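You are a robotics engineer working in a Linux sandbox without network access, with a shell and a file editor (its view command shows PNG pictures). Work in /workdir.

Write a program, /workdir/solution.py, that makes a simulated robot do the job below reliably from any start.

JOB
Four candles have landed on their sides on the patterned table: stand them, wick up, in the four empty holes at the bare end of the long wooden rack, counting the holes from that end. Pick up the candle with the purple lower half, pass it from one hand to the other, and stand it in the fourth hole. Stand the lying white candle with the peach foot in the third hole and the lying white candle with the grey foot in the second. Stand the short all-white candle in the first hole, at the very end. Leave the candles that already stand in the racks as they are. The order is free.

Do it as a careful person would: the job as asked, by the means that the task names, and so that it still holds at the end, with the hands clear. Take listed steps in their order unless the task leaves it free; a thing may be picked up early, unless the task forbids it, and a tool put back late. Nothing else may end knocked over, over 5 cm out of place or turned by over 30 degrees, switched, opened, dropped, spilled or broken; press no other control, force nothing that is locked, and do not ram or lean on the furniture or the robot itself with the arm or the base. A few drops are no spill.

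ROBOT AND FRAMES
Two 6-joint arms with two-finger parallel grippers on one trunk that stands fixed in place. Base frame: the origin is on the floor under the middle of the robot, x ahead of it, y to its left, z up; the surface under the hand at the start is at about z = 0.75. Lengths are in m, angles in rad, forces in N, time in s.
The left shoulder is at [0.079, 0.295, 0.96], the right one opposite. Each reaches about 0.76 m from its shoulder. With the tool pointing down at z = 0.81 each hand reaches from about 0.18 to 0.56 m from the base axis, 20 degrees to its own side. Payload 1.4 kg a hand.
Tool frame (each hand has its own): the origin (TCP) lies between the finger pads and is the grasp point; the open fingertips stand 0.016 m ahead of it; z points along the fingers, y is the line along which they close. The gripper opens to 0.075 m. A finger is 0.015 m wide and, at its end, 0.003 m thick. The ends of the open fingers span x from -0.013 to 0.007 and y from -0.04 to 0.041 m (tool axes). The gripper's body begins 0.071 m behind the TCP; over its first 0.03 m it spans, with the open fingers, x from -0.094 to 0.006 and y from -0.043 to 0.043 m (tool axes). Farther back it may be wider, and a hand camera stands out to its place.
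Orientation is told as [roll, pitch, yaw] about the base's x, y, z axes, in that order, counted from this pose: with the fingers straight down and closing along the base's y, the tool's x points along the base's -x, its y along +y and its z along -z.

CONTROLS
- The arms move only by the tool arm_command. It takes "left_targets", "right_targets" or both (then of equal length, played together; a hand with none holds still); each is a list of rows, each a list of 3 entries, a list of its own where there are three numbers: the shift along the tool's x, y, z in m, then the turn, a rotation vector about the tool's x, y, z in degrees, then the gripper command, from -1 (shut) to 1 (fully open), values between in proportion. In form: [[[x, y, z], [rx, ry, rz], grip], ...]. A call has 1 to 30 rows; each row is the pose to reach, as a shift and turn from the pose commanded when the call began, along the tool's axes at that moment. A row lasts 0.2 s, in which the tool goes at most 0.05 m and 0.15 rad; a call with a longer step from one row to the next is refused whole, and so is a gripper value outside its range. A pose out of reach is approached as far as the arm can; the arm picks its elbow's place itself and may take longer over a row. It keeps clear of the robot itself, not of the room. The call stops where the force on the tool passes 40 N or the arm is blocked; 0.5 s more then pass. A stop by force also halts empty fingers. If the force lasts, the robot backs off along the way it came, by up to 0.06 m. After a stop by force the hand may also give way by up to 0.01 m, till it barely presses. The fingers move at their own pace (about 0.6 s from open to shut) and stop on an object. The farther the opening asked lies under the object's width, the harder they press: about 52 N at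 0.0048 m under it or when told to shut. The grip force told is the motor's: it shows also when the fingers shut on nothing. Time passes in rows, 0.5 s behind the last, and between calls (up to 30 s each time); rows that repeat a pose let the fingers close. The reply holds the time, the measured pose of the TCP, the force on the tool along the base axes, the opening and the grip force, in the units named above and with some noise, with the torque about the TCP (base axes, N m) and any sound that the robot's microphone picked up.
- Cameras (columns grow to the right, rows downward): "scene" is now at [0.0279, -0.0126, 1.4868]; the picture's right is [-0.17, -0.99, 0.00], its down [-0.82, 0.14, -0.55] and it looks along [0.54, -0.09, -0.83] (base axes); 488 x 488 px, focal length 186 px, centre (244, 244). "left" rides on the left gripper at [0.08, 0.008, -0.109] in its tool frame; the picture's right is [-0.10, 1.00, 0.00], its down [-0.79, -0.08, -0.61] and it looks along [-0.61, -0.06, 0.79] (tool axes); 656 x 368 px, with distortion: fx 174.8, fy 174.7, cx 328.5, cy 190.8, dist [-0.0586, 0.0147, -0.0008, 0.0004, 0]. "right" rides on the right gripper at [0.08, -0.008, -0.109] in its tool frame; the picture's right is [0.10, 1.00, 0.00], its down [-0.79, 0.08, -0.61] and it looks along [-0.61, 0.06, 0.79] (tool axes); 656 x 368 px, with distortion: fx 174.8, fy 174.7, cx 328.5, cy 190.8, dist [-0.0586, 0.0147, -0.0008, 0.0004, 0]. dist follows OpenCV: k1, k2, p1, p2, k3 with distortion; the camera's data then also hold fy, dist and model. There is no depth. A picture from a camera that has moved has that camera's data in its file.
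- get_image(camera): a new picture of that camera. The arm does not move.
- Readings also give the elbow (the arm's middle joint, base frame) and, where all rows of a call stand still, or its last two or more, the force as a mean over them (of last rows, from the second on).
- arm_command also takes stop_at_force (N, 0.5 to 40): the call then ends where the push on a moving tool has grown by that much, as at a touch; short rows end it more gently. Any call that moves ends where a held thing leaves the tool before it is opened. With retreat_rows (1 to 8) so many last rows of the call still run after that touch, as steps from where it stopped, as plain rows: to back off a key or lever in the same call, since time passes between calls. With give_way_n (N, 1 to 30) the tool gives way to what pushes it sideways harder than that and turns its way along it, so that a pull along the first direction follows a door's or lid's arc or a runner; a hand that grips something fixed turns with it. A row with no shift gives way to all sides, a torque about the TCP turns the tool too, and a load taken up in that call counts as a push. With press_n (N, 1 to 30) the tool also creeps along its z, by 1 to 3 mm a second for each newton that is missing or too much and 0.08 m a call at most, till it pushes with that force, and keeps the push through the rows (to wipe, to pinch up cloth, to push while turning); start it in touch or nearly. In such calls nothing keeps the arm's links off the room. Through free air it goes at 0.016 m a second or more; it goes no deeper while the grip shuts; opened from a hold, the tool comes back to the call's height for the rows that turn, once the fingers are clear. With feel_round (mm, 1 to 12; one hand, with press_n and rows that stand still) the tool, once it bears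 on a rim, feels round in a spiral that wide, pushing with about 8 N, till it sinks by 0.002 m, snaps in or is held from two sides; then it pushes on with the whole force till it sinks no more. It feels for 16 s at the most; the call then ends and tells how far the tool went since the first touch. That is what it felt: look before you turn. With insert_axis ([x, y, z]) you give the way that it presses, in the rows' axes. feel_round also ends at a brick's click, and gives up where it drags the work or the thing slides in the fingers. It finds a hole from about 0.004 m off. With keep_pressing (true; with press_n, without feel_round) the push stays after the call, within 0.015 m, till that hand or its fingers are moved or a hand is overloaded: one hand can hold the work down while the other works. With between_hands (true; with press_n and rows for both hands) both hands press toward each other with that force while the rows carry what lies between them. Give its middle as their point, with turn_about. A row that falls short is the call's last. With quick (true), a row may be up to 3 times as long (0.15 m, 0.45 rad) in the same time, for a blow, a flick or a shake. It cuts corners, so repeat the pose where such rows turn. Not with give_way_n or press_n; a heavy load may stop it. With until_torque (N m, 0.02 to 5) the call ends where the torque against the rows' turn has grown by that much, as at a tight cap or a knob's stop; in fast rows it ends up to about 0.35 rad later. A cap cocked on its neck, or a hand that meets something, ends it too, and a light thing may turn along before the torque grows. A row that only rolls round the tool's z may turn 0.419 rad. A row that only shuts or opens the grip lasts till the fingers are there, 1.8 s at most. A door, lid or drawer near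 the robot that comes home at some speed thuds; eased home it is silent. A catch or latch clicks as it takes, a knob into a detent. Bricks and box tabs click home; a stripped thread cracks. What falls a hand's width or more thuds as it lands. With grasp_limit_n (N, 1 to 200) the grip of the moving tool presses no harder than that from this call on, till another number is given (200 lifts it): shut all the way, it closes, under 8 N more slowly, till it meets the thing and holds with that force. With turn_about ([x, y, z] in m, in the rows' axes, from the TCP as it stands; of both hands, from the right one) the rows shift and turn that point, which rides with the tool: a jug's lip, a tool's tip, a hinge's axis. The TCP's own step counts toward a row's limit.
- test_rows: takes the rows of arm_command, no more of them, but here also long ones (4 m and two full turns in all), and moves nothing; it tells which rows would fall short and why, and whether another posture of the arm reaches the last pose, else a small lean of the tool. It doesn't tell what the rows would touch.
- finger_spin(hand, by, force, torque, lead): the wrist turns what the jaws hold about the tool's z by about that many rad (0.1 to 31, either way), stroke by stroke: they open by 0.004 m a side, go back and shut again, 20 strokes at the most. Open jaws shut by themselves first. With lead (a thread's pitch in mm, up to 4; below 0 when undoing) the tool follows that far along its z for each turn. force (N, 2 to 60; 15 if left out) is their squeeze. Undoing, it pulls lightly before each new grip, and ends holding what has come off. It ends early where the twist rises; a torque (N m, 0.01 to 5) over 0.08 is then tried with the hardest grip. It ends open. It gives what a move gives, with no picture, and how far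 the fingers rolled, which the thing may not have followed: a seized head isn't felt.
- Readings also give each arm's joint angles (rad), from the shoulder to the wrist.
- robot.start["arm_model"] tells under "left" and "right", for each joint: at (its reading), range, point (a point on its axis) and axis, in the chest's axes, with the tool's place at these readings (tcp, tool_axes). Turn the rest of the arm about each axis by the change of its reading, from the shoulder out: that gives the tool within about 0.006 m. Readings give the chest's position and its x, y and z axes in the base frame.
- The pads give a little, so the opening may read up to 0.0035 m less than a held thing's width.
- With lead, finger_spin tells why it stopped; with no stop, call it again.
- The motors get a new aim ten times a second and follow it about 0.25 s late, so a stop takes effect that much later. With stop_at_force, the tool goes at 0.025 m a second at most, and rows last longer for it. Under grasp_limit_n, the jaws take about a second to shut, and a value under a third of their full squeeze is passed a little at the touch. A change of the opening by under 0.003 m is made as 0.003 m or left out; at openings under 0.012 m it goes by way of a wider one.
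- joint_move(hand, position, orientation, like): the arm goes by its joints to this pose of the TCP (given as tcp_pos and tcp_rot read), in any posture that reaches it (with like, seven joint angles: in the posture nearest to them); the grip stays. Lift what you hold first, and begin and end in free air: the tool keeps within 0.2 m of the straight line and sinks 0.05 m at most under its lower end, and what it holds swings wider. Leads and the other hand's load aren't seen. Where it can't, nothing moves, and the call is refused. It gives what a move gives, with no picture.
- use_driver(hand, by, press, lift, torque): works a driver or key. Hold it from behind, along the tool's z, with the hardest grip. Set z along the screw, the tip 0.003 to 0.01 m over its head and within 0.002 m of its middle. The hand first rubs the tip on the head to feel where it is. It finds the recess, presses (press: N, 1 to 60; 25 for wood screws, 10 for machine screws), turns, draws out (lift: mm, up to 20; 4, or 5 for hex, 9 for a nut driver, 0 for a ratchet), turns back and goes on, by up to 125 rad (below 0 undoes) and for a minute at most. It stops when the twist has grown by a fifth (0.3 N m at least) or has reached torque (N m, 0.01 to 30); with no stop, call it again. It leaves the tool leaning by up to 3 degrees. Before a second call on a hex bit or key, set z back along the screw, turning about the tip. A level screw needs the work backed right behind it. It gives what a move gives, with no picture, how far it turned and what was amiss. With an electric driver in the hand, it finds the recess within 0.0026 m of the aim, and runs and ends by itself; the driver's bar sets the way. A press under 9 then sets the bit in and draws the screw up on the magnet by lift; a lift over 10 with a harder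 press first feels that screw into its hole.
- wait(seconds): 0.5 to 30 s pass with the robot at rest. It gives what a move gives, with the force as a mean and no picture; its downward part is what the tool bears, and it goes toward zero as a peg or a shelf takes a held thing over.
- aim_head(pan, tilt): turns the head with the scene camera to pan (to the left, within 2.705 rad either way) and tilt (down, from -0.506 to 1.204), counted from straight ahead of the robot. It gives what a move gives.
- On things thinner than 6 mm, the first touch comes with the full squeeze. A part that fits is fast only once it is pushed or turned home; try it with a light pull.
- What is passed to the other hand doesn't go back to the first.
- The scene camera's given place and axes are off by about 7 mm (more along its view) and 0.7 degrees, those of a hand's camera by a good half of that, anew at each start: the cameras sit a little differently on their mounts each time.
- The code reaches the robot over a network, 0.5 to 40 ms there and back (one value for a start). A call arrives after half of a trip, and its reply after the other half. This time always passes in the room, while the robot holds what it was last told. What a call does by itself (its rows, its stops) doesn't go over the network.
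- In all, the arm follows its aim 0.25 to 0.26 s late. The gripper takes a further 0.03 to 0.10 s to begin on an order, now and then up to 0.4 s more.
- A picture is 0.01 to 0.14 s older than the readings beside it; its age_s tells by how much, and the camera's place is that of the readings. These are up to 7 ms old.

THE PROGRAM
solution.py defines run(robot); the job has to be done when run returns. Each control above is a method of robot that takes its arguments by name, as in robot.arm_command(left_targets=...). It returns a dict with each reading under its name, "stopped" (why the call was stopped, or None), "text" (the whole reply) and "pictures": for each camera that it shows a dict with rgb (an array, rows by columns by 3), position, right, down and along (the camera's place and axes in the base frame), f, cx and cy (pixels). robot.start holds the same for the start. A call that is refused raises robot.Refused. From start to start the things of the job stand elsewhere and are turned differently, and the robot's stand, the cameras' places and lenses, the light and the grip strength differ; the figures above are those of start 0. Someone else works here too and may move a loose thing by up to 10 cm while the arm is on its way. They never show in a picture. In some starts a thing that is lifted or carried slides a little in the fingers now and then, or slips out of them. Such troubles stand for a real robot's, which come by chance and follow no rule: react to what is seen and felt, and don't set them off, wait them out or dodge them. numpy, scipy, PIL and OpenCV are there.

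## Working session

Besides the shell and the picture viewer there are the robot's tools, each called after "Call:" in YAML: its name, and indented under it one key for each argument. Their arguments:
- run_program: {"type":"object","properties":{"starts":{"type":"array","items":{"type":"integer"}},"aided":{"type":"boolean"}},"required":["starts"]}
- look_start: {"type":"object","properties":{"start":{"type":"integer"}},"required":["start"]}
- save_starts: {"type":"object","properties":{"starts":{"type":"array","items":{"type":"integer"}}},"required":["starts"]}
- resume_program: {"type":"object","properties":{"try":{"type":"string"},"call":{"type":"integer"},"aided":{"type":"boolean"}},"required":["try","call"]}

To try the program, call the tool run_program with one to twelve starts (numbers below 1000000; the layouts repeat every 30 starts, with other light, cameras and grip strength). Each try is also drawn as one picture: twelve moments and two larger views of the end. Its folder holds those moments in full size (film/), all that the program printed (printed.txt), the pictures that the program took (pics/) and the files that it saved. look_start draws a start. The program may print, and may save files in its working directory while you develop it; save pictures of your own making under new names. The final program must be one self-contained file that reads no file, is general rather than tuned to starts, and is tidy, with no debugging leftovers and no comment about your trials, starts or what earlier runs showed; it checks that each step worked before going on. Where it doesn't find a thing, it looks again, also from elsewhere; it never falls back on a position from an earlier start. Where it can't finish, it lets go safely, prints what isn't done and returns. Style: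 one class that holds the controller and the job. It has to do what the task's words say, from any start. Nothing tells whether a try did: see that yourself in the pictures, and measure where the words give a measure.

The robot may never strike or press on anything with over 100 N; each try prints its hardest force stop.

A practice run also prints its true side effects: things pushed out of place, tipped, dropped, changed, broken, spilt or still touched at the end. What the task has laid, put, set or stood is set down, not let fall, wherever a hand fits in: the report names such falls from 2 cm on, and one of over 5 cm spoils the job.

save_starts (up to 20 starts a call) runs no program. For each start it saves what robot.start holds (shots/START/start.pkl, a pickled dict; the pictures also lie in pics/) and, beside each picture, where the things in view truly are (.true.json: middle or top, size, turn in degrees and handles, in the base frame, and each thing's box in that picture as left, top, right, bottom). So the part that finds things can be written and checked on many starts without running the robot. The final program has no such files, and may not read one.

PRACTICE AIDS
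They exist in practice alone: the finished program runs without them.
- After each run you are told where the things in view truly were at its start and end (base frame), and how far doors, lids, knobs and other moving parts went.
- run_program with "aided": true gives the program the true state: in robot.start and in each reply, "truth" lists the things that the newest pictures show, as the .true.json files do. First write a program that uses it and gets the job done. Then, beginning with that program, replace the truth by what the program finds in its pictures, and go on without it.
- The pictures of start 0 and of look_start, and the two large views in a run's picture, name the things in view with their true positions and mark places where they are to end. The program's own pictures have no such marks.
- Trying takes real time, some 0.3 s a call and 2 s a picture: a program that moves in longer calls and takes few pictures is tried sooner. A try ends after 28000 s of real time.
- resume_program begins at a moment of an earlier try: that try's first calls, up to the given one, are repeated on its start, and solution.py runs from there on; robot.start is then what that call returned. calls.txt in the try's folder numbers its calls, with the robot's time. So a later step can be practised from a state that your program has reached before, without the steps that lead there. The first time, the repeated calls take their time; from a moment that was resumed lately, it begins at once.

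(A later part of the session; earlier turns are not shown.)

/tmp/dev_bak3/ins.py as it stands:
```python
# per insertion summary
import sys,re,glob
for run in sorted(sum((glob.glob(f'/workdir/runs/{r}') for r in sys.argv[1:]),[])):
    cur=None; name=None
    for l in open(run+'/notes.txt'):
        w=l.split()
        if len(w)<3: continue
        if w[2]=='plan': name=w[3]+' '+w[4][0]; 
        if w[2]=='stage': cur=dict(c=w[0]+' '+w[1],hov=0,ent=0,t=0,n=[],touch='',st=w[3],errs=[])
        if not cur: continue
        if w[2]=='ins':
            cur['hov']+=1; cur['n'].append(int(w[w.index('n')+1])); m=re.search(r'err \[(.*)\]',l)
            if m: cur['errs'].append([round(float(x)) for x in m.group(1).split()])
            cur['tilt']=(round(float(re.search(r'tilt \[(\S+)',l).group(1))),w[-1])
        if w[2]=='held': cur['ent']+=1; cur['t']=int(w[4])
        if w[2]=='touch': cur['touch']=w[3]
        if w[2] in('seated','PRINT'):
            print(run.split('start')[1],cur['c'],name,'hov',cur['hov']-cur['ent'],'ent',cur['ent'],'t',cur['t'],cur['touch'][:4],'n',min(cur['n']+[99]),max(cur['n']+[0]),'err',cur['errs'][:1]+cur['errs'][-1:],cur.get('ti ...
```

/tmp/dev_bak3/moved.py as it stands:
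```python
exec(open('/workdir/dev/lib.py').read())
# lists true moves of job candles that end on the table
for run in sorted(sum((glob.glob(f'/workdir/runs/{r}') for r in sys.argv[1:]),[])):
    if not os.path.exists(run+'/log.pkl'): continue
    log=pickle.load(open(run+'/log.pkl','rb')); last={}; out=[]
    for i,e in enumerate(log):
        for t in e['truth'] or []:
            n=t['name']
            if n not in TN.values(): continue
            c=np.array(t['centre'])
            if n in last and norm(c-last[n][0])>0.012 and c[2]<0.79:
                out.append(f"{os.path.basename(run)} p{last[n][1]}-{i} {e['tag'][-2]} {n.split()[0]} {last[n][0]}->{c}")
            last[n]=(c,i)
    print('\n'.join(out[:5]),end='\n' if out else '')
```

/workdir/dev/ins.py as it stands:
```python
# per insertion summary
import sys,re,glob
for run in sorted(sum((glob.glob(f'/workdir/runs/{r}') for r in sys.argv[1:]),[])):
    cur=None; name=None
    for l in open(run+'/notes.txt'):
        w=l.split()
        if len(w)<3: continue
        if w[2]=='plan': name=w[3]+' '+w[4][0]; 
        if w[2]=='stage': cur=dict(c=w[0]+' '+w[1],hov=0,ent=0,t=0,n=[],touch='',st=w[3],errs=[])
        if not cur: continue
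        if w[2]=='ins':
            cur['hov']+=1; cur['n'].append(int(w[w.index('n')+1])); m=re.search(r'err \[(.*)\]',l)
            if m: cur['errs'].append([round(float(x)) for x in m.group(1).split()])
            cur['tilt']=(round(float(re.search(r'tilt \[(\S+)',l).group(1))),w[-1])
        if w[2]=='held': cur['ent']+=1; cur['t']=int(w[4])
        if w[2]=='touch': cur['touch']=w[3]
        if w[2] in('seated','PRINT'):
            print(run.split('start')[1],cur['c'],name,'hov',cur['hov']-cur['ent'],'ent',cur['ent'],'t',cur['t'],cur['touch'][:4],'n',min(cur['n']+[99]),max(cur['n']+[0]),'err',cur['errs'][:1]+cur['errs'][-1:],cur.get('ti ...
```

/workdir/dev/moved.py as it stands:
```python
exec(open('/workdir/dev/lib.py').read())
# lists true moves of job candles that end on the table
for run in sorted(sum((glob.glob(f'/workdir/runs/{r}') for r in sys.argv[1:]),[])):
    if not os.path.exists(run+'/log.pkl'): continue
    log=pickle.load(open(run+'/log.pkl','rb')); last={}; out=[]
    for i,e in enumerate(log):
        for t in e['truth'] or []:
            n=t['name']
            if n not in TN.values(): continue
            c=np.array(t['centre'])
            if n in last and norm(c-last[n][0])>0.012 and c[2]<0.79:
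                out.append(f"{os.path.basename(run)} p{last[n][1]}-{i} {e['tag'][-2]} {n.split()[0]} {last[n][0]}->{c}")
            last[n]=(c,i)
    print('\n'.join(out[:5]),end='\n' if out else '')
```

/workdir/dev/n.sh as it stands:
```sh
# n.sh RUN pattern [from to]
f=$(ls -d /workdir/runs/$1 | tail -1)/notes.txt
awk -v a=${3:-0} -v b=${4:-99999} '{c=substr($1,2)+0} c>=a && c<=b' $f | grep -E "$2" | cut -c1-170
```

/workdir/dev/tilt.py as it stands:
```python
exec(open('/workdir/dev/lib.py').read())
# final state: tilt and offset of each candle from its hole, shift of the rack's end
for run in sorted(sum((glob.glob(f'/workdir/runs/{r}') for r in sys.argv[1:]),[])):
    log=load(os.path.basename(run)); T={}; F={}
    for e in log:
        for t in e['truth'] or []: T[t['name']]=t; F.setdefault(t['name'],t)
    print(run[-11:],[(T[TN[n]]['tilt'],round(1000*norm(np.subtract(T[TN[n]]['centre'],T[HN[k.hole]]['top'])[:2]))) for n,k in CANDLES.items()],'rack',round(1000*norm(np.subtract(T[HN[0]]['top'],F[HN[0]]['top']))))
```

Call:
run_program:
  starts: [36,37,38,39,40,41,42,43,44,45,46,47]
  aided: true

```text
start 36: the program ran to its end; ended at 218 s after 174 calls; force stops 0; side effects: none; picture: runs/021_start36/film.png
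truly, at the start (base frame, m): lilac dipped candle middle [0.383, -0.15, 0.761], turned 90.0 degrees; third free rack hole top [0.482, 0.068, 0.773], turned 90.0 degrees; drying block middle [1.648, -1.051, 0.823], turned -176.0 degrees; peach dipped candle middle [0.349, 0.167, 0.761], turned 90.0 degrees; fourth free rack hole top [0.512, 0.018, 0.773], turned 90.0 degrees; grey dipped candle middle [0.349, 0.067, 0.761], turned 90.0 degrees; fifth free rack hole top [0.482, -0.032, 0.773], turned 90.0 degrees; short candle middle [0.357, -0.05, 0.761], turned 90.0 degrees; last free rack hole top [0.512, -0.082, 0.773], turned 90.0 degrees; gold dot candle middle [0.512, 0.118, 0.886], turned -150.0 degrees; mint dipped candle middle [0.499, 0.231, 0.875], turned 161.0 degrees; dotted candle middle [0.475, 0.267, 0.875], turned 159.0 degrees; end drying rack middle [0.498, 0.15, 0.773], turned 90.0 degrees; copper painted candle middle [0.497, 0.297, 0.876], turned 160.0 degrees; cloud pattern candle middle [0.472, 0.339, 0.875], turned 157.0 degrees; spotted candle middle [0.498, 0.364, 0.878], turned 159.0 degrees
truly, at the end (base frame, m): lilac dipped candle middle [0.483, 0.069, 0.886], turned -167.0 degrees; third free rack hole top [0.483, 0.068, 0.773], turned 90.0 degrees; drying block middle [1.648, -1.051, 0.823], turned -176.0 degrees; peach dipped candle middle [0.513, 0.019, 0.886], turned 101.0 degrees; fourth free rack hole top [0.513, 0.018, 0.773], turned 90.0 degrees; grey dipped candle middle [0.482, -0.032, 0.886], turned 90.0 degrees; fifth free rack hole top [0.483, -0.032, 0.773], turned 90.0 degrees; short candle middle [0.513, -0.081, 0.86], turned 113.0 degrees; last free rack hole top [0.513, -0.082, 0.773], turned 90.0 degrees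; paint brush middle [0.402, 0.516, 0.809], turned -43.0 degrees; paint brush middle [0.397, 0.528, 0.804], turned -45.0 degrees; ribbed glass middle [0.315, 0.597, 0.806], turned 90.0 degrees; mobile phone middle [0.185, 0.468, 0.754], turned 92.0 degrees; lavender candle middle [0.484, 0.544, 0.875], turned 154.0 degrees; fir sprig candle middle [0.495, 0.453, 0.879], turned 156.0 degrees; plastic pot middle [0.394, 0.377, 0.775], turned 90.0 degrees

start 37: the program ran to its end; ended at 253 s after 186 calls; force stops 0; side effects: none; picture: runs/021_start37/film.png
truly, at the start (base frame, m): lilac dipped candle middle [0.383, -0.15, 0.761], turned 90.0 degrees; third free rack hole top [0.482, 0.068, 0.773], turned 90.0 degrees; drying block middle [1.676, -1.034, 0.823], turned 90.0 degrees; peach dipped candle middle [0.349, 0.167, 0.761], turned 90.0 degrees; fourth free rack hole top [0.512, 0.018, 0.773], turned 90.0 degrees; grey dipped candle middle [0.349, 0.067, 0.761], turned 90.0 degrees; fifth free rack hole top [0.482, -0.032, 0.773], turned 90.0 degrees; short candle middle [0.357, -0.05, 0.761], turned 90.0 degrees; last free rack hole top [0.512, -0.082, 0.773], turned 90.0 degrees; gold dot candle middle [0.512, 0.118, 0.886], turned -150.0 degrees; dotted candle middle [0.475, 0.267, 0.875], turned 159.0 degrees; mint dipped candle middle [0.499, 0.231, 0.875], turned 161.0 degrees; copper painted candle middle [0.497, 0.297, 0.876], turned 160.0 degrees; end drying rack middle [0.498, 0.15, 0.773], turned 90.0 degrees; cloud pattern candle middle [0.472, 0.339, 0.875], turned 157.0 degrees; spotted candle middle [0.498, 0.364, 0.878], turned 159.0 degrees
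truly, at the end (base frame, m): lilac dipped candle middle [0.483, 0.068, 0.886], turned -170.0 degrees; third free rack hole top [0.482, 0.068, 0.773], turned 90.0 degrees; drying block middle [1.676, -1.034, 0.823], turned 90.0 degrees; peach dipped candle middle [0.513, 0.018, 0.886], turned 97.0 degrees; fourth free rack hole top [0.512, 0.018, 0.773], turned 90.0 degrees; grey dipped candle middle [0.483, -0.032, 0.886], turned 119.0 degrees; fifth free rack hole top [0.482, -0.032, 0.773], turned 90.0 degrees; short candle middle [0.513, -0.081, 0.86], turned 95.0 degrees; last free rack hole top [0.512, -0.082, 0.773], turned 90.0 degrees; paint brush middle [0.402, 0.516, 0.809], turned -43.0 degrees; ribbed glass middle [0.315, 0.597, 0.806], turned 90.0 degrees; mobile phone middle [0.185, 0.468, 0.754], turned 92.0 degrees; fir sprig candle middle [0.495, 0.453, 0.879], turned 156.0 degrees; cloud pattern candle middle [0.472, 0.339, 0.875], turned 157.0 degrees; lavender candle middle [0.484, 0.544, 0.875], turned 154.0 degrees; plastic pot middle [0.394, 0.377, 0.775], turned 90.0 degrees
Setback: the right arm stopped short: stopped in row 5 (right hand): the held thing left the tool; the commanded pose is now the measured one

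start 38: the program ran to its end; ended at 267 s after 184 calls; force stops 0; side effects: none; picture: runs/021_start38/film.png
truly, at the start (base frame, m): lilac dipped candle middle [0.383, -0.15, 0.761], turned 90.0 degrees; third free rack hole top [0.482, 0.068, 0.773], turned 90.0 degrees; drying block middle [1.686, -1.049, 0.823], turned 145.0 degrees; peach dipped candle middle [0.349, 0.167, 0.761], turned 90.0 degrees; fourth free rack hole top [0.512, 0.018, 0.773], turned 90.0 degrees; grey dipped candle middle [0.349, 0.067, 0.761], turned 90.0 degrees; fifth free rack hole top [0.482, -0.032, 0.773], turned 90.0 degrees; short candle middle [0.357, -0.05, 0.761], turned 90.0 degrees; last free rack hole top [0.512, -0.082, 0.773], turned 90.0 degrees; gold dot candle middle [0.512, 0.118, 0.886], turned -150.0 degrees; dotted candle middle [0.475, 0.267, 0.875], turned 159.0 degrees; mint dipped candle middle [0.499, 0.231, 0.875], turned 161.0 degrees; copper painted candle middle [0.497, 0.297, 0.876], turned 160.0 degrees; end drying rack middle [0.498, 0.15, 0.773], turned 90.0 degrees; cloud pattern candle middle [0.472, 0.339, 0.875], turned 157.0 degrees; spotted candle middle [0.498, 0.364, 0.878], turned 159.0 degrees
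truly, at the end (base frame, m): lilac dipped candle middle [0.483, 0.069, 0.886], turned -165.0 degrees; third free rack hole top [0.482, 0.068, 0.773], turned 90.0 degrees; drying block middle [1.686, -1.049, 0.823], turned 145.0 degrees; peach dipped candle middle [0.512, 0.018, 0.886], turned 101.0 degrees; fourth free rack hole top [0.512, 0.018, 0.773], turned 90.0 degrees; grey dipped candle middle [0.482, -0.032, 0.886], turned 89.0 degrees; fifth free rack hole top [0.482, -0.032, 0.773], turned 90.0 degrees; short candle middle [0.513, -0.082, 0.86], turned 75.0 degrees; last free rack hole top [0.512, -0.082, 0.773], turned 90.0 degrees; paint brush middle [0.402, 0.516, 0.809], turned -43.0 degrees; mobile phone middle [0.185, 0.468, 0.754], turned 92.0 degrees; paint brush middle [0.397, 0.528, 0.804], turned -45.0 degrees; ribbed glass middle [0.315, 0.597, 0.806], turned 90.0 degrees; plastic pot middle [0.394, 0.377, 0.775], turned 90.0 degrees; cloud pattern candle middle [0.472, 0.338, 0.875], turned 157.0 degrees; fir sprig candle middle [0.495, 0.453, 0.879], turned 156.0 degrees
Setback: the right arm stopped short: stopped in row 7 (right hand): the held thing left the tool; the commanded pose is now the measured one

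start 39: the program ran to its end; ended at 235 s after 181 calls; force stops 0; side effects: none; picture: runs/021_start39/film.png
truly, at the start (base frame, m): lilac dipped candle middle [0.383, -0.15, 0.761], turned 90.0 degrees; third free rack hole top [0.482, 0.068, 0.773], turned 90.0 degrees; drying block middle [1.701, -1.084, 0.823], turned 0.0 degrees; peach dipped candle middle [0.349, 0.167, 0.761], turned 90.0 degrees; fourth free rack hole top [0.512, 0.018, 0.773], turned 90.0 degrees; grey dipped candle middle [0.349, 0.067, 0.761], turned 90.0 degrees; fifth free rack hole top [0.482, -0.032, 0.773], turned 90.0 degrees; short candle middle [0.357, -0.05, 0.761], turned 90.0 degrees; last free rack hole top [0.512, -0.082, 0.773], turned 90.0 degrees; gold dot candle middle [0.512, 0.118, 0.886], turned -150.0 degrees; mint dipped candle middle [0.499, 0.231, 0.875], turned 161.0 degrees; dotted candle middle [0.475, 0.267, 0.875], turned 159.0 degrees; end drying rack middle [0.498, 0.15, 0.773], turned 90.0 degrees; copper painted candle middle [0.497, 0.297, 0.876], turned 160.0 degrees; cloud pattern candle middle [0.472, 0.339, 0.875], turned 157.0 degrees; spotted candle middle [0.498, 0.364, 0.878], turned 159.0 degrees
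truly, at the end (base frame, m): lilac dipped candle middle [0.482, 0.069, 0.886], turned 135.0 degrees; third free rack hole top [0.483, 0.068, 0.773], turned 90.0 degrees; drying block middle [1.701, -1.084, 0.823], turned 0.0 degrees; peach dipped candle middle [0.513, 0.018, 0.886], turned 100.0 degrees; fourth free rack hole top [0.513, 0.018, 0.773], turned 90.0 degrees; grey dipped candle middle [0.483, -0.032, 0.886], turned 87.0 degrees; fifth free rack hole top [0.483, -0.032, 0.773], turned 90.0 degrees; short candle middle [0.513, -0.082, 0.86], turned 111.0 degrees; last free rack hole top [0.513, -0.082, 0.773], turned 90.0 degrees; paint brush middle [0.402, 0.516, 0.809], turned -43.0 degrees; paint brush middle [0.397, 0.528, 0.804], turned -45.0 degrees; mobile phone middle [0.185, 0.468, 0.754], turned 92.0 degrees; ribbed glass middle [0.315, 0.597, 0.806], turned 90.0 degrees; plastic pot middle [0.394, 0.377, 0.775], turned 90.0 degrees; fir sprig candle middle [0.495, 0.453, 0.879], turned 156.0 degrees; cloud pattern candle middle [0.472, 0.338, 0.875], turned 157.0 degrees
Setback: the candle isn't held as meant

start 40: the program ran to its end; ended at 215 s after 166 calls; force stops 0; side effects: none; picture: runs/021_start40/film.png
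truly, at the start (base frame, m): lilac dipped candle middle [0.433, -0.2, 0.761], turned 90.0 degrees; third free rack hole top [0.532, 0.018, 0.773], turned 90.0 degrees; drying block middle [1.723, -1.1, 0.823], turned -9.0 degrees; peach dipped candle middle [0.399, 0.117, 0.761], turned 90.0 degrees; fourth free rack hole top [0.562, -0.032, 0.773], turned 90.0 degrees; grey dipped candle middle [0.399, 0.017, 0.761], turned 90.0 degrees; fifth free rack hole top [0.532, -0.082, 0.773], turned 90.0 degrees; short candle middle [0.407, -0.1, 0.761], turned 90.0 degrees; last free rack hole top [0.562, -0.132, 0.773], turned 90.0 degrees; dotted candle middle [0.525, 0.217, 0.875], turned 159.0 degrees; gold dot candle middle [0.562, 0.068, 0.886], turned -150.0 degrees; mint dipped candle middle [0.549, 0.181, 0.875], turned 161.0 degrees; copper painted candle middle [0.547, 0.247, 0.876], turned 160.0 degrees; cloud pattern candle middle [0.522, 0.289, 0.875], turned 157.0 degrees; end drying rack middle [0.548, 0.1, 0.773], turned 90.0 degrees; plastic pot middle [0.444, 0.327, 0.775], turned 90.0 degrees
truly, at the end (base frame, m): lilac dipped candle middle [0.534, 0.019, 0.886], turned -164.0 degrees; third free rack hole top [0.534, 0.018, 0.773], turned 90.0 degrees; drying block middle [1.723, -1.1, 0.823], turned -9.0 degrees; peach dipped candle middle [0.565, -0.031, 0.886], turned 97.0 degrees; fourth free rack hole top [0.564, -0.031, 0.773], turned 90.0 degrees; grey dipped candle middle [0.535, -0.081, 0.886], turned 114.0 degrees; fifth free rack hole top [0.535, -0.082, 0.773], turned 90.0 degrees; short candle middle [0.565, -0.132, 0.86], turned 114.0 degrees; last free rack hole top [0.565, -0.131, 0.773], turned 90.0 degrees; mobile phone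 middle [0.235, 0.418, 0.754], turned 92.0 degrees; ribbed glass middle [0.365, 0.547, 0.806], turned 90.0 degrees; paint brush middle [0.452, 0.466, 0.809], turned -43.0 degrees; paint brush middle [0.447, 0.478, 0.804], turned -45.0 degrees; paint brush middle [0.442, 0.579, 0.821], turned -10.0 degrees; paint brush middle [0.449, 0.574, 0.828], turned -7.0 degrees; paint brush middle [0.457, 0.576, 0.824], turned -4.0 degrees

start 41: the program ran to its end; ended at 211 s after 159 calls; force stops 0; side effects: none; picture: runs/021_start41/film.png
truly, at the start (base frame, m): lilac dipped candle middle [0.383, -0.15, 0.761], turned 90.0 degrees; third free rack hole top [0.482, 0.068, 0.773], turned 90.0 degrees; drying block middle [1.634, -1.078, 0.823], turned -85.0 degrees; peach dipped candle middle [0.349, 0.167, 0.761], turned 90.0 degrees; fourth free rack hole top [0.512, 0.018, 0.773], turned 90.0 degrees; grey dipped candle middle [0.349, 0.067, 0.761], turned 90.0 degrees; fifth free rack hole top [0.482, -0.032, 0.773], turned 90.0 degrees; short candle middle [0.357, -0.05, 0.761], turned 90.0 degrees; last free rack hole top [0.512, -0.082, 0.773], turned 90.0 degrees; gold dot candle middle [0.512, 0.118, 0.886], turned -150.0 degrees; mint dipped candle middle [0.499, 0.231, 0.875], turned 161.0 degrees; dotted candle middle [0.475, 0.267, 0.875], turned 159.0 degrees; copper painted candle middle [0.497, 0.297, 0.876], turned 160.0 degrees; end drying rack middle [0.498, 0.15, 0.773], turned 90.0 degrees; cloud pattern candle middle [0.472, 0.339, 0.875], turned 157.0 degrees; spotted candle middle [0.498, 0.364, 0.878], turned 159.0 degrees
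truly, at the end (base frame, m): lilac dipped candle middle [0.483, 0.069, 0.886], turned -174.0 degrees; third free rack hole top [0.482, 0.068, 0.773], turned 90.0 degrees; drying block middle [1.634, -1.078, 0.823], turned -85.0 degrees; peach dipped candle middle [0.513, 0.019, 0.886], turned 95.0 degrees; fourth free rack hole top [0.513, 0.018, 0.773], turned 90.0 degrees; grey dipped candle middle [0.483, -0.032, 0.886], turned 84.0 degrees; fifth free rack hole top [0.483, -0.032, 0.773], turned 90.0 degrees; short candle middle [0.513, -0.082, 0.86], turned 111.0 degrees; last free rack hole top [0.513, -0.082, 0.773], turned 90.0 degrees; mobile phone middle [0.185, 0.468, 0.754], turned 92.0 degrees; ribbed glass middle [0.315, 0.597, 0.806], turned 90.0 degrees; plastic pot middle [0.394, 0.377, 0.775], turned 90.0 degrees; fir sprig candle middle [0.495, 0.453, 0.879], turned 156.0 degrees; lavender candle middle [0.484, 0.544, 0.875], turned 154.0 degrees; cloud pattern candle middle [0.472, 0.338, 0.875], turned 157.0 degrees; holly candle middle [0.505, 0.509, 0.876], turned 156.0 degrees

start 42: the program ran to its end; ended at 249 s after 196 calls; force stops 0; side effects: none; picture: runs/021_start42/film.png
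truly, at the start (base frame, m): lilac dipped candle middle [0.383, -0.2, 0.761], turned 90.0 degrees; third free rack hole top [0.482, 0.018, 0.773], turned 90.0 degrees; drying block middle [1.572, -1.101, 0.823], turned -145.0 degrees; peach dipped candle middle [0.349, 0.117, 0.761], turned 90.0 degrees; fourth free rack hole top [0.512, -0.032, 0.773], turned 90.0 degrees; grey dipped candle middle [0.349, 0.017, 0.761], turned 90.0 degrees; fifth free rack hole top [0.482, -0.082, 0.773], turned 90.0 degrees; short candle middle [0.357, -0.1, 0.761], turned 90.0 degrees; last free rack hole top [0.512, -0.132, 0.773], turned 90.0 degrees; dotted candle middle [0.475, 0.217, 0.875], turned 159.0 degrees; gold dot candle middle [0.512, 0.068, 0.886], turned -150.0 degrees; mint dipped candle middle [0.499, 0.181, 0.875], turned 161.0 degrees; copper painted candle middle [0.497, 0.247, 0.876], turned 160.0 degrees; cloud pattern candle middle [0.472, 0.289, 0.875], turned 157.0 degrees; end drying rack middle [0.498, 0.1, 0.773], turned 90.0 degrees; spotted candle middle [0.498, 0.314, 0.878], turned 159.0 degrees
truly, at the end (base frame, m): lilac dipped candle middle [0.483, 0.018, 0.886], turned -166.0 degrees; third free rack hole top [0.482, 0.018, 0.773], turned 90.0 degrees; drying block middle [1.572, -1.101, 0.823], turned -145.0 degrees; peach dipped candle middle [0.512, -0.031, 0.886], turned 26.0 degrees; fourth free rack hole top [0.512, -0.032, 0.773], turned 90.0 degrees; grey dipped candle middle [0.483, -0.081, 0.886], turned 112.0 degrees; fifth free rack hole top [0.482, -0.082, 0.773], turned 90.0 degrees; short candle middle [0.513, -0.132, 0.86], turned 113.0 degrees; last free rack hole top [0.512, -0.132, 0.773], turned 90.0 degrees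; paint brush middle [0.402, 0.466, 0.809], turned -43.0 degrees; ribbed glass middle [0.315, 0.547, 0.806], turned 90.0 degrees; paint brush middle [0.397, 0.478, 0.804], turned -45.0 degrees; mobile phone middle [0.185, 0.418, 0.754], turned 92.0 degrees; lavender candle middle [0.484, 0.494, 0.875], turned 154.0 degrees; fir sprig candle middle [0.495, 0.403, 0.879], turned 156.0 degrees; holly candle middle [0.505, 0.459, 0.876], turned 156.0 degrees
Setback: the candle isn't where it was

start 43: the program ran to its end; ended at 232 s after 171 calls; force stops 0; side effects: none; picture: runs/021_start43/film.png
truly, at the start (base frame, m): lilac dipped candle middle [0.383, -0.2, 0.761], turned 90.0 degrees; third free rack hole top [0.482, 0.018, 0.773], turned 90.0 degrees; drying block middle [1.631, -1.108, 0.823], turned 54.0 degrees; peach dipped candle middle [0.349, 0.117, 0.761], turned 90.0 degrees; fourth free rack hole top [0.512, -0.032, 0.773], turned 90.0 degrees; grey dipped candle middle [0.349, 0.017, 0.761], turned 90.0 degrees; fifth free rack hole top [0.482, -0.082, 0.773], turned 90.0 degrees; short candle middle [0.357, -0.1, 0.761], turned 90.0 degrees; last free rack hole top [0.512, -0.132, 0.773], turned 90.0 degrees; gold dot candle middle [0.512, 0.068, 0.886], turned -150.0 degrees; dotted candle middle [0.475, 0.217, 0.875], turned 159.0 degrees; mint dipped candle middle [0.499, 0.181, 0.875], turned 161.0 degrees; end drying rack middle [0.498, 0.1, 0.773], turned 90.0 degrees; copper painted candle middle [0.497, 0.247, 0.876], turned 160.0 degrees; cloud pattern candle middle [0.472, 0.289, 0.875], turned 157.0 degrees; plastic pot middle [0.394, 0.327, 0.775], turned 90.0 degrees
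truly, at the end (base frame, m): lilac dipped candle middle [0.483, 0.019, 0.886], turned -167.0 degrees; third free rack hole top [0.483, 0.018, 0.773], turned 90.0 degrees; drying block middle [1.631, -1.108, 0.823], turned 54.0 degrees; peach dipped candle middle [0.513, -0.032, 0.886], turned 100.0 degrees; fourth free rack hole top [0.513, -0.032, 0.773], turned 90.0 degrees; grey dipped candle middle [0.483, -0.081, 0.886], turned 113.0 degrees; fifth free rack hole top [0.483, -0.082, 0.773], turned 90.0 degrees; short candle middle [0.513, -0.131, 0.86], turned 114.0 degrees; last free rack hole top [0.513, -0.132, 0.773], turned 90.0 degrees; paint brush middle [0.402, 0.466, 0.809], turned -43.0 degrees; ribbed glass middle [0.315, 0.547, 0.806], turned 90.0 degrees; paint brush middle [0.397, 0.478, 0.804], turned -45.0 degrees; mobile phone middle [0.185, 0.418, 0.754], turned 92.0 degrees; lavender candle middle [0.484, 0.494, 0.875], turned 154.0 degrees; fir sprig candle middle [0.495, 0.403, 0.879], turned 156.0 degrees; ribbed glass middle [0.4, 0.584, 0.806], turned 90.0 degrees

start 44: the program ran to its end; ended at 236 s after 169 calls; force stops 0; side effects: none; picture: runs/021_start44/film.png
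truly, at the start (base frame, m): lilac dipped candle middle [0.383, -0.2, 0.761], turned 90.0 degrees; third free rack hole top [0.482, 0.018, 0.773], turned 90.0 degrees; drying block middle [1.6, -1.096, 0.823], turned -36.0 degrees; peach dipped candle middle [0.349, 0.117, 0.761], turned 90.0 degrees; fourth free rack hole top [0.512, -0.032, 0.773], turned 90.0 degrees; grey dipped candle middle [0.349, 0.017, 0.761], turned 90.0 degrees; fifth free rack hole top [0.482, -0.082, 0.773], turned 90.0 degrees; short candle middle [0.357, -0.1, 0.761], turned 90.0 degrees; last free rack hole top [0.512, -0.132, 0.773], turned 90.0 degrees; gold dot candle middle [0.512, 0.068, 0.886], turned -150.0 degrees; mint dipped candle middle [0.499, 0.181, 0.875], turned 161.0 degrees; dotted candle middle [0.475, 0.217, 0.875], turned 159.0 degrees; copper painted candle middle [0.497, 0.247, 0.876], turned 160.0 degrees; end drying rack middle [0.498, 0.1, 0.773], turned 90.0 degrees; cloud pattern candle middle [0.472, 0.289, 0.875], turned 157.0 degrees; spotted candle middle [0.498, 0.314, 0.878], turned 159.0 degrees
truly, at the end (base frame, m): lilac dipped candle middle [0.483, 0.019, 0.886], turned -168.0 degrees; third free rack hole top [0.482, 0.018, 0.773], turned 90.0 degrees; drying block middle [1.6, -1.096, 0.823], turned -36.0 degrees; peach dipped candle middle [0.513, -0.032, 0.886], turned 99.0 degrees; fourth free rack hole top [0.513, -0.032, 0.773], turned 90.0 degrees; grey dipped candle middle [0.483, -0.082, 0.886], turned -157.0 degrees; fifth free rack hole top [0.483, -0.082, 0.773], turned 90.0 degrees; short candle middle [0.513, -0.131, 0.86], turned 113.0 degrees; last free rack hole top [0.513, -0.132, 0.773], turned 90.0 degrees; paint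 brush middle [0.402, 0.466, 0.809], turned -43.0 degrees; ribbed glass middle [0.315, 0.547, 0.806], turned 90.0 degrees; mobile phone middle [0.185, 0.418, 0.754], turned 92.0 degrees; paint brush middle [0.397, 0.478, 0.804], turned -45.0 degrees; lavender candle middle [0.484, 0.494, 0.875], turned 154.0 degrees; fir sprig candle middle [0.495, 0.403, 0.879], turned 156.0 degrees; ribbed glass middle [0.4, 0.584, 0.806], turned 90.0 degrees
Setback: the candle isn't where it was

start 45: the program ran to its end; ended at 245 s after 171 calls; force stops 0; side effects: none; picture: runs/021_start45/film.png
truly, at the start (base frame, m): lilac dipped candle middle [0.383, -0.15, 0.761], turned 90.0 degrees; third free rack hole top [0.482, 0.068, 0.773], turned 90.0 degrees; drying block middle [1.697, -1.04, 0.823], turned -13.0 degrees; peach dipped candle middle [0.349, 0.167, 0.761], turned 90.0 degrees; fourth free rack hole top [0.512, 0.018, 0.773], turned 90.0 degrees; grey dipped candle middle [0.349, 0.067, 0.761], turned 90.0 degrees; fifth free rack hole top [0.482, -0.032, 0.773], turned 90.0 degrees; short candle middle [0.357, -0.05, 0.761], turned 90.0 degrees; last free rack hole top [0.512, -0.082, 0.773], turned 90.0 degrees; gold dot candle middle [0.512, 0.118, 0.886], turned -150.0 degrees; mint dipped candle middle [0.499, 0.231, 0.875], turned 161.0 degrees; dotted candle middle [0.475, 0.267, 0.875], turned 159.0 degrees; copper painted candle middle [0.497, 0.297, 0.876], turned 160.0 degrees; end drying rack middle [0.498, 0.15, 0.773], turned 90.0 degrees; cloud pattern candle middle [0.472, 0.339, 0.875], turned 157.0 degrees; spotted candle middle [0.498, 0.364, 0.878], turned 159.0 degrees
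truly, at the end (base frame, m): lilac dipped candle middle [0.483, 0.069, 0.886], turned -86.0 degrees; third free rack hole top [0.482, 0.068, 0.773], turned 90.0 degrees; drying block middle [1.697, -1.04, 0.823], turned -13.0 degrees; peach dipped candle middle [0.513, 0.019, 0.886], turned 101.0 degrees; fourth free rack hole top [0.512, 0.018, 0.773], turned 90.0 degrees; grey dipped candle middle [0.483, -0.032, 0.886], turned 86.0 degrees; fifth free rack hole top [0.482, -0.032, 0.773], turned 90.0 degrees; short candle middle [0.512, -0.082, 0.86], turned 173.0 degrees; last free rack hole top [0.512, -0.082, 0.773], turned 90.0 degrees; mobile phone middle [0.185, 0.468, 0.754], turned 92.0 degrees; ribbed glass middle [0.315, 0.597, 0.806], turned 90.0 degrees; plastic pot middle [0.394, 0.377, 0.775], turned 90.0 degrees; cloud pattern candle middle [0.472, 0.339, 0.875], turned 157.0 degrees; fir sprig candle middle [0.495, 0.453, 0.879], turned 156.0 degrees; spotted candle middle [0.498, 0.364, 0.878], turned 159.0 degrees; lavender candle middle [0.484, 0.544, 0.875], turned 154.0 degrees
Setback: the candle isn't where it was

start 46: the program ran to its end; ended at 229 s after 164 calls; force stops 0; side effects: none; picture: runs/021_start46/film.png
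truly, at the start (base frame, m): lilac dipped candle middle [0.383, -0.1, 0.761], turned 90.0 degrees; third free rack hole top [0.482, 0.119, 0.773], turned 90.0 degrees; drying block middle [1.68, -1.016, 0.823], turned -66.0 degrees; peach dipped candle middle [0.348, 0.218, 0.761], turned 90.0 degrees; fourth free rack hole top [0.512, 0.069, 0.773], turned 90.0 degrees; grey dipped candle middle [0.349, 0.118, 0.761], turned 90.0 degrees; fifth free rack hole top [0.482, 0.019, 0.773], turned 90.0 degrees; short candle middle [0.357, 0.0, 0.761], turned 90.0 degrees; last free rack hole top [0.512, -0.031, 0.773], turned 90.0 degrees; gold dot candle middle [0.512, 0.169, 0.886], turned -150.0 degrees; mint dipped candle middle [0.498, 0.281, 0.875], turned 161.0 degrees; dotted candle middle [0.475, 0.317, 0.875], turned 159.0 degrees; copper painted candle middle [0.497, 0.347, 0.876], turned 160.0 degrees; end drying rack middle [0.498, 0.2, 0.773], turned 90.0 degrees; cloud pattern candle middle [0.472, 0.389, 0.875], turned 157.0 degrees; spotted candle middle [0.498, 0.414, 0.878], turned 159.0 degrees
truly, at the end (base frame, m): lilac dipped candle middle [0.484, 0.119, 0.886], turned -168.0 degrees; third free rack hole top [0.483, 0.118, 0.773], turned 90.0 degrees; drying block middle [1.68, -1.016, 0.823], turned -66.0 degrees; peach dipped candle middle [0.514, 0.069, 0.886], turned 101.0 degrees; fourth free rack hole top [0.513, 0.069, 0.773], turned 90.0 degrees; grey dipped candle middle [0.484, 0.018, 0.886], turned 89.0 degrees; fifth free rack hole top [0.484, 0.018, 0.773], turned 90.0 degrees; short candle middle [0.514, -0.031, 0.86], turned 88.0 degrees; last free rack hole top [0.514, -0.031, 0.773], turned 90.0 degrees; cloud pattern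 candle middle [0.472, 0.389, 0.875], turned 157.0 degrees; mobile phone middle [0.185, 0.518, 0.754], turned 92.0 degrees; plastic pot middle [0.394, 0.427, 0.775], turned 90.0 degrees; spotted candle middle [0.498, 0.414, 0.878], turned 159.0 degrees; fir sprig candle middle [0.495, 0.504, 0.879], turned 156.0 degrees; dotted candle middle [0.475, 0.317, 0.875], turned 159.0 degrees; copper painted candle middle [0.497, 0.347, 0.876], turned 160.0 degrees

start 47: the program ran to its end; ended at 259 s after 191 calls; force stops 0; side effects: none; picture: runs/021_start47/film.png
truly, at the start (base frame, m): lilac dipped candle middle [0.383, -0.1, 0.761], turned 90.0 degrees; third free rack hole top [0.482, 0.119, 0.773], turned 90.0 degrees; drying block middle [1.601, -1.003, 0.823], turned 74.0 degrees; peach dipped candle middle [0.348, 0.218, 0.761], turned 90.0 degrees; fourth free rack hole top [0.512, 0.069, 0.773], turned 90.0 degrees; grey dipped candle middle [0.349, 0.118, 0.761], turned 90.0 degrees; fifth free rack hole top [0.482, 0.019, 0.773], turned 90.0 degrees; short candle middle [0.357, 0.0, 0.761], turned 90.0 degrees; last free rack hole top [0.512, -0.031, 0.773], turned 90.0 degrees; dotted candle middle [0.475, 0.317, 0.875], turned 159.0 degrees; mint dipped candle middle [0.498, 0.281, 0.875], turned 161.0 degrees; gold dot candle middle [0.512, 0.169, 0.886], turned -150.0 degrees; copper painted candle middle [0.497, 0.347, 0.876], turned 160.0 degrees; cloud pattern candle middle [0.472, 0.389, 0.875], turned 157.0 degrees; end drying rack middle [0.498, 0.2, 0.773], turned 90.0 degrees; spotted candle middle [0.498, 0.414, 0.878], turned 159.0 degrees
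truly, at the end (base frame, m): lilac dipped candle middle [0.482, 0.12, 0.886], turned -168.0 degrees; third free rack hole top [0.482, 0.119, 0.773], turned 90.0 degrees; drying block middle [1.601, -1.003, 0.823], turned 74.0 degrees; peach dipped candle middle [0.513, 0.068, 0.886], turned 114.0 degrees; fourth free rack hole top [0.512, 0.069, 0.773], turned 90.0 degrees; grey dipped candle middle [0.481, 0.019, 0.886], turned 88.0 degrees; fifth free rack hole top [0.482, 0.019, 0.773], turned 90.0 degrees; short candle middle [0.512, -0.032, 0.86], turned 91.0 degrees; last free rack hole top [0.512, -0.031, 0.773], turned 90.0 degrees; cloud pattern candle middle [0.472, 0.389, 0.875], turned 157.0 degrees; plastic pot middle [0.394, 0.427, 0.775], turned 90.0 degrees; mobile phone middle [0.185, 0.518, 0.754], turned 92.0 degrees; fir sprig candle middle [0.495, 0.504, 0.879], turned 156.0 degrees; spotted candle middle [0.498, 0.414, 0.878], turned 159.0 degrees; ribbed glass middle [0.315, 0.647, 0.806], turned 90.0 degrees; dotted candle middle [0.475, 0.317, 0.875], turned 159.0 degrees
```

```bash
cd /workdir/dev; python tilt.py '021*'; python ins.py '021*'; python moved.py '021*'; bash n.sh 021_start39 'PRINT|plan |grasped|hold|locate|offer|passed|search' | grep -B8 -A4 PRINT
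```

```text
021_start36 [(0, 1), (0, 1), (0, 1), (0, 1)] rack 1
021_start37 [(0, 1), (0, 1), (0, 1), (0, 1)] rack 0
021_start38 [(0, 1), (0, 0), (0, 0), (0, 1)] rack 0
021_start39 [(0, 0), (0, 0), (0, 0), (0, 1)] rack 1
021_start40 [(0, 1), (0, 1), (0, 1), (0, 1)] rack 3
021_start41 [(0, 0), (0, 0), (0, 1), (0, 1)] rack 1
021_start42 [(0, 1), (0, 1), (0, 1), (0, 1)] rack 0
021_start43 [(0, 1), (0, 1), (0, 0), (0, 1)] rack 1
021_start44 [(0, 1), (0, 0), (0, 0), (0, 1)] rack 1
021_start45 [(0, 0), (0, 1), (0, 1), (0, 1)] rack 0
021_start46 [(0, 0), (0, 0), (0, 1), (0, 1)] rack 2
021_start47 [(0, 1), (0, 1), (0, 1), (0, 1)] rack 0
36 c18 p5 short r hov 3 ent 7 t 0  n 99 118451 err [[-1, -2, 1], [-1, -1, 1]] (6, '7') [-0.5 -0.9 -22.6] -0.000
36 c53 p20 peach l hov 2 ent 7 t 0  n 99 63283 err [[0, 0, 0], [-1, 0, 1]] (6, '6') [0.6 -0.5 -23.6] 0.001
36 c86 p34 grey l hov 3 ent 7 t 0  n 99 35207 err [[1, 0, -1], [-1, 0, 0]] (7, '7') [0.3 -1.6 -23.3] 0.001
36 c135 p54 purple r hov 4 ent 14 t 3 -3.8 n 99 36252 err [[0, -1, 0], [-3, -1, 2]] (5, '5') [-3.7 -1.0 -21.9] 0.003
37 c31 p9 short r hov 3 ent 8 t 0  n 99 116444 err [[-1, -1, -1], [-1, -1, 0]] (6, '7') [-0.4 0.1 -22.2] -0.001
37 c68 p25 peach l hov 4 ent 10 t 0  n 99 52218 err [[-2, 0, 0], [-2, 0, 0]] (6, '6') [-0.6 0.0 -22.8] 0.002
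37 c111 p44 grey r hov 4 ent 7 t 0  n 99 72322 err [[-1, -1, 0], [-1, 0, 0]] (6, '6') [-0.1 0.1 -24.0] 0.001
37 c162 p65 purple r hov 3 ent 7 t 0  n 99 26216 err [[-2, -1, 0], [-1, -2, 0]] (7, '7') [-0.6 -2.3 -23.2] 0.002
38 c35 p10 short r hov 3 ent 9 t 0  n 99 120487 err [[-1, -1, 0], [1, 1, 0]] (5, '5') [0.2 1.1 -23.8] 0.004
38 c74 p27 peach l hov 2 ent 8 t 0  n 99 47219 err [[-2, -1, -1], [-1, 1, 1]] (7, '7') [-0.5 0.0 -22.9] -0.003
38 c109 p42 grey l hov 2 ent 9 t 0  n 99 34205 err [[-4, 0, 0], [-2, 0, 1]] (6, '7') [-0.5 -0.4 -23.2] -0.000
38 c160 p63 purple r hov 2 ent 8 t 0  n 99 23190 err [[0, -1, 0], [0, -1, 1]] (6, '6') [-0.2 -1.1 -23.3] -0.000
39 c18 p5 short r hov 2 ent 9 t 0  n 99 115447 err [[-1, -1, 0], [1, 0, 0]] (6, '6') [0.5 2.3 -23.8] 0.004
39 c55 p21 peach l hov 3 ent 8 t 0  n 99 63268 err [[1, -2, -1], [-1, 0, 1]] (6, '7') [0.8 -0.6 -21.6] -0.002
39 c92 p37 grey l hov 4 ent 8 t 0  n 99 31201 err [[1, 0, -1], [-1, 0, -1]] (7, '7') [0.9 -1.0 -25.1] -0.003
39 c157 p63 purple r hov 3 ent 7 t 0  n 99 30216 err [[1, -1, 0], [0, -1, 0]] (6, '6') [-1.2 -1.3 -23.8] 0.001
40 c18 p5 short r hov 2 ent 8 t 0  n 99 116469 err [[-2, -1, 1], [0, 0, 0]] (6, '6') [-0.7 -1.2 -22.8] 0.000
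40 c53 p20 peach l hov 2 ent 7 t 0  n 99 56279 err [[2, 0, 0], [0, 1, 0]] (5, '5') [-0.9 -0.1 -23.6] 0.001
40 c87 p34 grey r hov 4 ent 9 t 0  n 99 72348 err [[0, -1, -1], [0, -1, 0]] (6, '6') [0.4 -0.3 -22.4] 0.002
40 c142 p57 purple r hov 2 ent 8 t 0  n 99 36242 err [[0, -1, 0], [0, -1, 0]] (6, '6') [0.1 -2.1 -24.2] 0.003
41 c18 p5 short r hov 2 ent 7 t 0  n 99 119492 err [[-1, 0, 1], [1, 2, -1]] (6, '6') [1.7 0.5 -22.3] 0.002
41 c51 p19 peach l hov 3 ent 7 t 0  n 99 50221 err [[-1, 0, 0], [-1, 0, 1]] (6, '6') [-0.5 0.5 -23.1] -0.000
41 c86 p34 grey l hov 3 ent 8 t 0  n 99 32194 err [[2, 1, -1], [0, 0, 0]] (6, '6') [-0.7 -1.1 -23.2] 0.000
41 c137 p55 purple r hov 2 ent 7 t 0  n 99 25195 err [[0, -1, 1], [-1, -2, 1]] (6, '6') [-1.0 -0.7 -23.4] 0.001
42 c18 p5 short r hov 2 ent 8 t 0  n 99 119497 err [[-1, -1, 1], [-1, -1, 0]] (6, '7') [-1.1 -0.9 -23.3] 0.000
42 c61 p23 peach l hov 2 ent 19 t 9 0.00 n 99 47257 err [[1, -2, 2], [0, -1, 0]] (4, '3') [-5.2 -0.3 -22.9] 0.003
42 c117 p49 grey r hov 6 ent 6 t 0  n 99 72380 err [[-1, 0, 0], [-1, 0, 0]] (6, '7') [-0.2 1.1 -23.8] -0.003
42 c170 p71 purple r hov 4 ent 7 t 0  n 99 40260 err [[-2, -1, 1], [-1, -1, 0]] (6, '6') [-1.6 -1.6 -23.2] 0.002
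43 c18 p5 short r hov 2 ent 9 t 0  n 99 119499 err [[-1, -1, 0], [-1, -2, 1]] (6, '7') [-0.6 -0.3 -23.6] 0.000
43 c55 p21 peach l hov 3 ent 8 t 0  n 99 62283 err [[-1, -1, 0], [-2, 0, 1]] (6, '7') [-0.8 0.3 -23.0] -0.002
43 c96 p38 grey r hov 4 ent 8 t 0  n 99 72332 err [[-1, -1, 0], [0, -1, 0]] (6, '7') [1.0 0.8 -23.5] -0.006
43 c149 p60 purple r hov 2 ent 7 t 0  n 99 33232 err [[0, 0, 1], [0, -1, 0]] (7, '6') [-1.6 -1.0 -23.0] -0.000
44 c18 p5 short r hov 4 ent 8 t 0  n 99 116448 err [[-1, -1, 0], [-1, -1, 1]] (6, '6') [-0.3 -0.3 -22.4] -0.001
44 c57 p22 peach l hov 3 ent 6 t 0  n 99 60272 err [[-1, 0, 0], [-1, 0, 1]] (6, '6') [-1.4 0.1 -23.1] 0.001
44 c99 p39 grey l hov 3 ent 6 t 0  n 99 33213 err [[-1, 0, 1], [-1, 0, 0]] (6, '6') [-2.7 -1.0 -23.1] 0.002
44 c147 p58 purple r hov 2 ent 7 t 0  n 99 35240 err [[0, -1, 0], [-1, -1, 2]] (6, '6') [-1.7 -0.6 -22.7] 0.003
45 c26 p8 short r hov 6 ent 7 t 0  n 99 115399 err [[0, -2, 0], [0, 0, -1]] (6, '6') [0.1 1.3 -24.0] -0.006
45 c67 p26 peach l hov 2 ent 7 t 0  n 99 74326 err [[0, -1, 0], [0, 0, 0]] (6, '6') [-1.1 -0.4 -22.9] 0.000
45 c100 p40 grey l hov 2 ent 7 t 0  n 99 45257 err [[-1, -1, 0], [0, 0, 0]] (6, '6') [-0.8 0.7 -23.2] 0.002
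45 c147 p59 purple r hov 2 ent 8 t 0  n 99 35239 err [[-2, 0, 1], [-1, -2, 1]] (7, '7') [-2.0 -0.9 -22.6] 0.001
46 c21 p6 short l hov 3 ent 7 t 0  n 99 65254 err [[-1, 1, 0], [0, 1, 0]] (6, '6') [-1.4 0.2 -22.8] 0.004
46 c56 p21 peach l hov 4 ent 7 t 0  n 99 60275 err [[-1, 2, 0], [-2, 1, 0]] (6, '6') [-1.5 1.2 -22.9] -0.001
46 c93 p37 grey l hov 2 ent 8 t 0  n 99 30185 err [[-1, 0, 0], [0, 0, 0]] (6, '6') [-1.2 0.4 -23.0] 0.000
46 c142 p57 purple r hov 2 ent 7 t 0  n 99 28217 err [[0, -1, 1], [-1, -2, 0]] (7, '6') [-2.5 -0.2 -23.3] 0.000
47 c18 p5 short l hov 3 ent 8 t 0  n 99 54219 err [[0, -2, -2], [-1, 1, 0]] (7, '7') [0.2 -2.3 -22.3] 0.002
47 c72 p26 peach r hov 3 ent 8 t 0  n 99 64224 err [[2, -1, -2], [0, 0, 0]] (6, '6') [-0.0 1.0 -23.9] 0.001
47 c110 p42 grey l hov 3 ent 11 t 0  n 99 37214 err [[-1, 1, -1], [0, 1, 0]] (6, '6') [-0.5 -0.6 -23.9] 0.002
47 c167 p66 purple r hov 3 ent 7 t 0  n 99 23218 err [[0, 1, -1], [-1, 0, 0]] (6, '7') [-0.3 -1.8 -23.6] 0.001
021_start38 p4-5 run short [ 0.357 -0.052  0.761]->[ 0.369 -0.054  0.761]
021_start42 p17-18 grasp peach [0.349 0.117 0.761]->[0.295 0.101 0.761]
021_start44 p33-34 grasp grey [0.349 0.017 0.761]->[0.302 0.058 0.761]
021_start44 p34-35 run grey [0.302 0.058 0.761]->[0.291 0.074 0.761]
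021_start45 p2-3 grasp short [ 0.357 -0.05   0.761]->[ 0.33  -0.078  0.761]
021_start45 p3-4 run lilac [ 0.384 -0.151  0.761]->[ 0.384 -0.166  0.761]
021_start45 p3-4 run short [ 0.33  -0.078  0.761]->[ 0.317 -0.081  0.761]
021_start47 p21-22 run peach [ 0.331 -0.007  0.799]->[ 0.337 -0.011  0.761]
c98 p40 hold left True [81.3 0.2 27.0] (0.400 -0.200 0.493 0.610 [-0.8 -6.4] [0.892 0.282] 0.032)
c100 p41 hold left True [81.3 0.2 27.0] (0.000 -0.200 0.514 0.617 [0.0 -5.0] [0.949 0.261] 0.039)
c120 p50 search purple 0.268 -0.148 -0 0.32;
c120 p50 plan purple right pass_over (0.590 0.010 0.033 -15.000 0.050)
c122 p51 search purple 0.269 -0.148 0 0.31;
c122 p51 plan purple right pass_over (0.590 0.011 0.033 -15.000 0.050)
c124 p52 locate [-2.3 0.2 0.0] 0.000 0.248
c128 p53 grasped [32.2 0.0 6.2] [-0.966 -0.000 0.259] planned [33.4 0.0 -2.7] lag 0.015 0.021 0.014 0.000
c128 p53 PRINT Setback: the candle isn't held as meant
c132 p54 search purple 0.267 -0.146 2 0.36;
c132 p54 plan purple right pass_over (0.590 0.008 0.033 -15.000 0.050)
c134 p55 search purple 0.268 -0.145 2 0.34;
c134 p55 plan purple right pass_over (0.600 0.009 0.033 -15.000 0.050)
```

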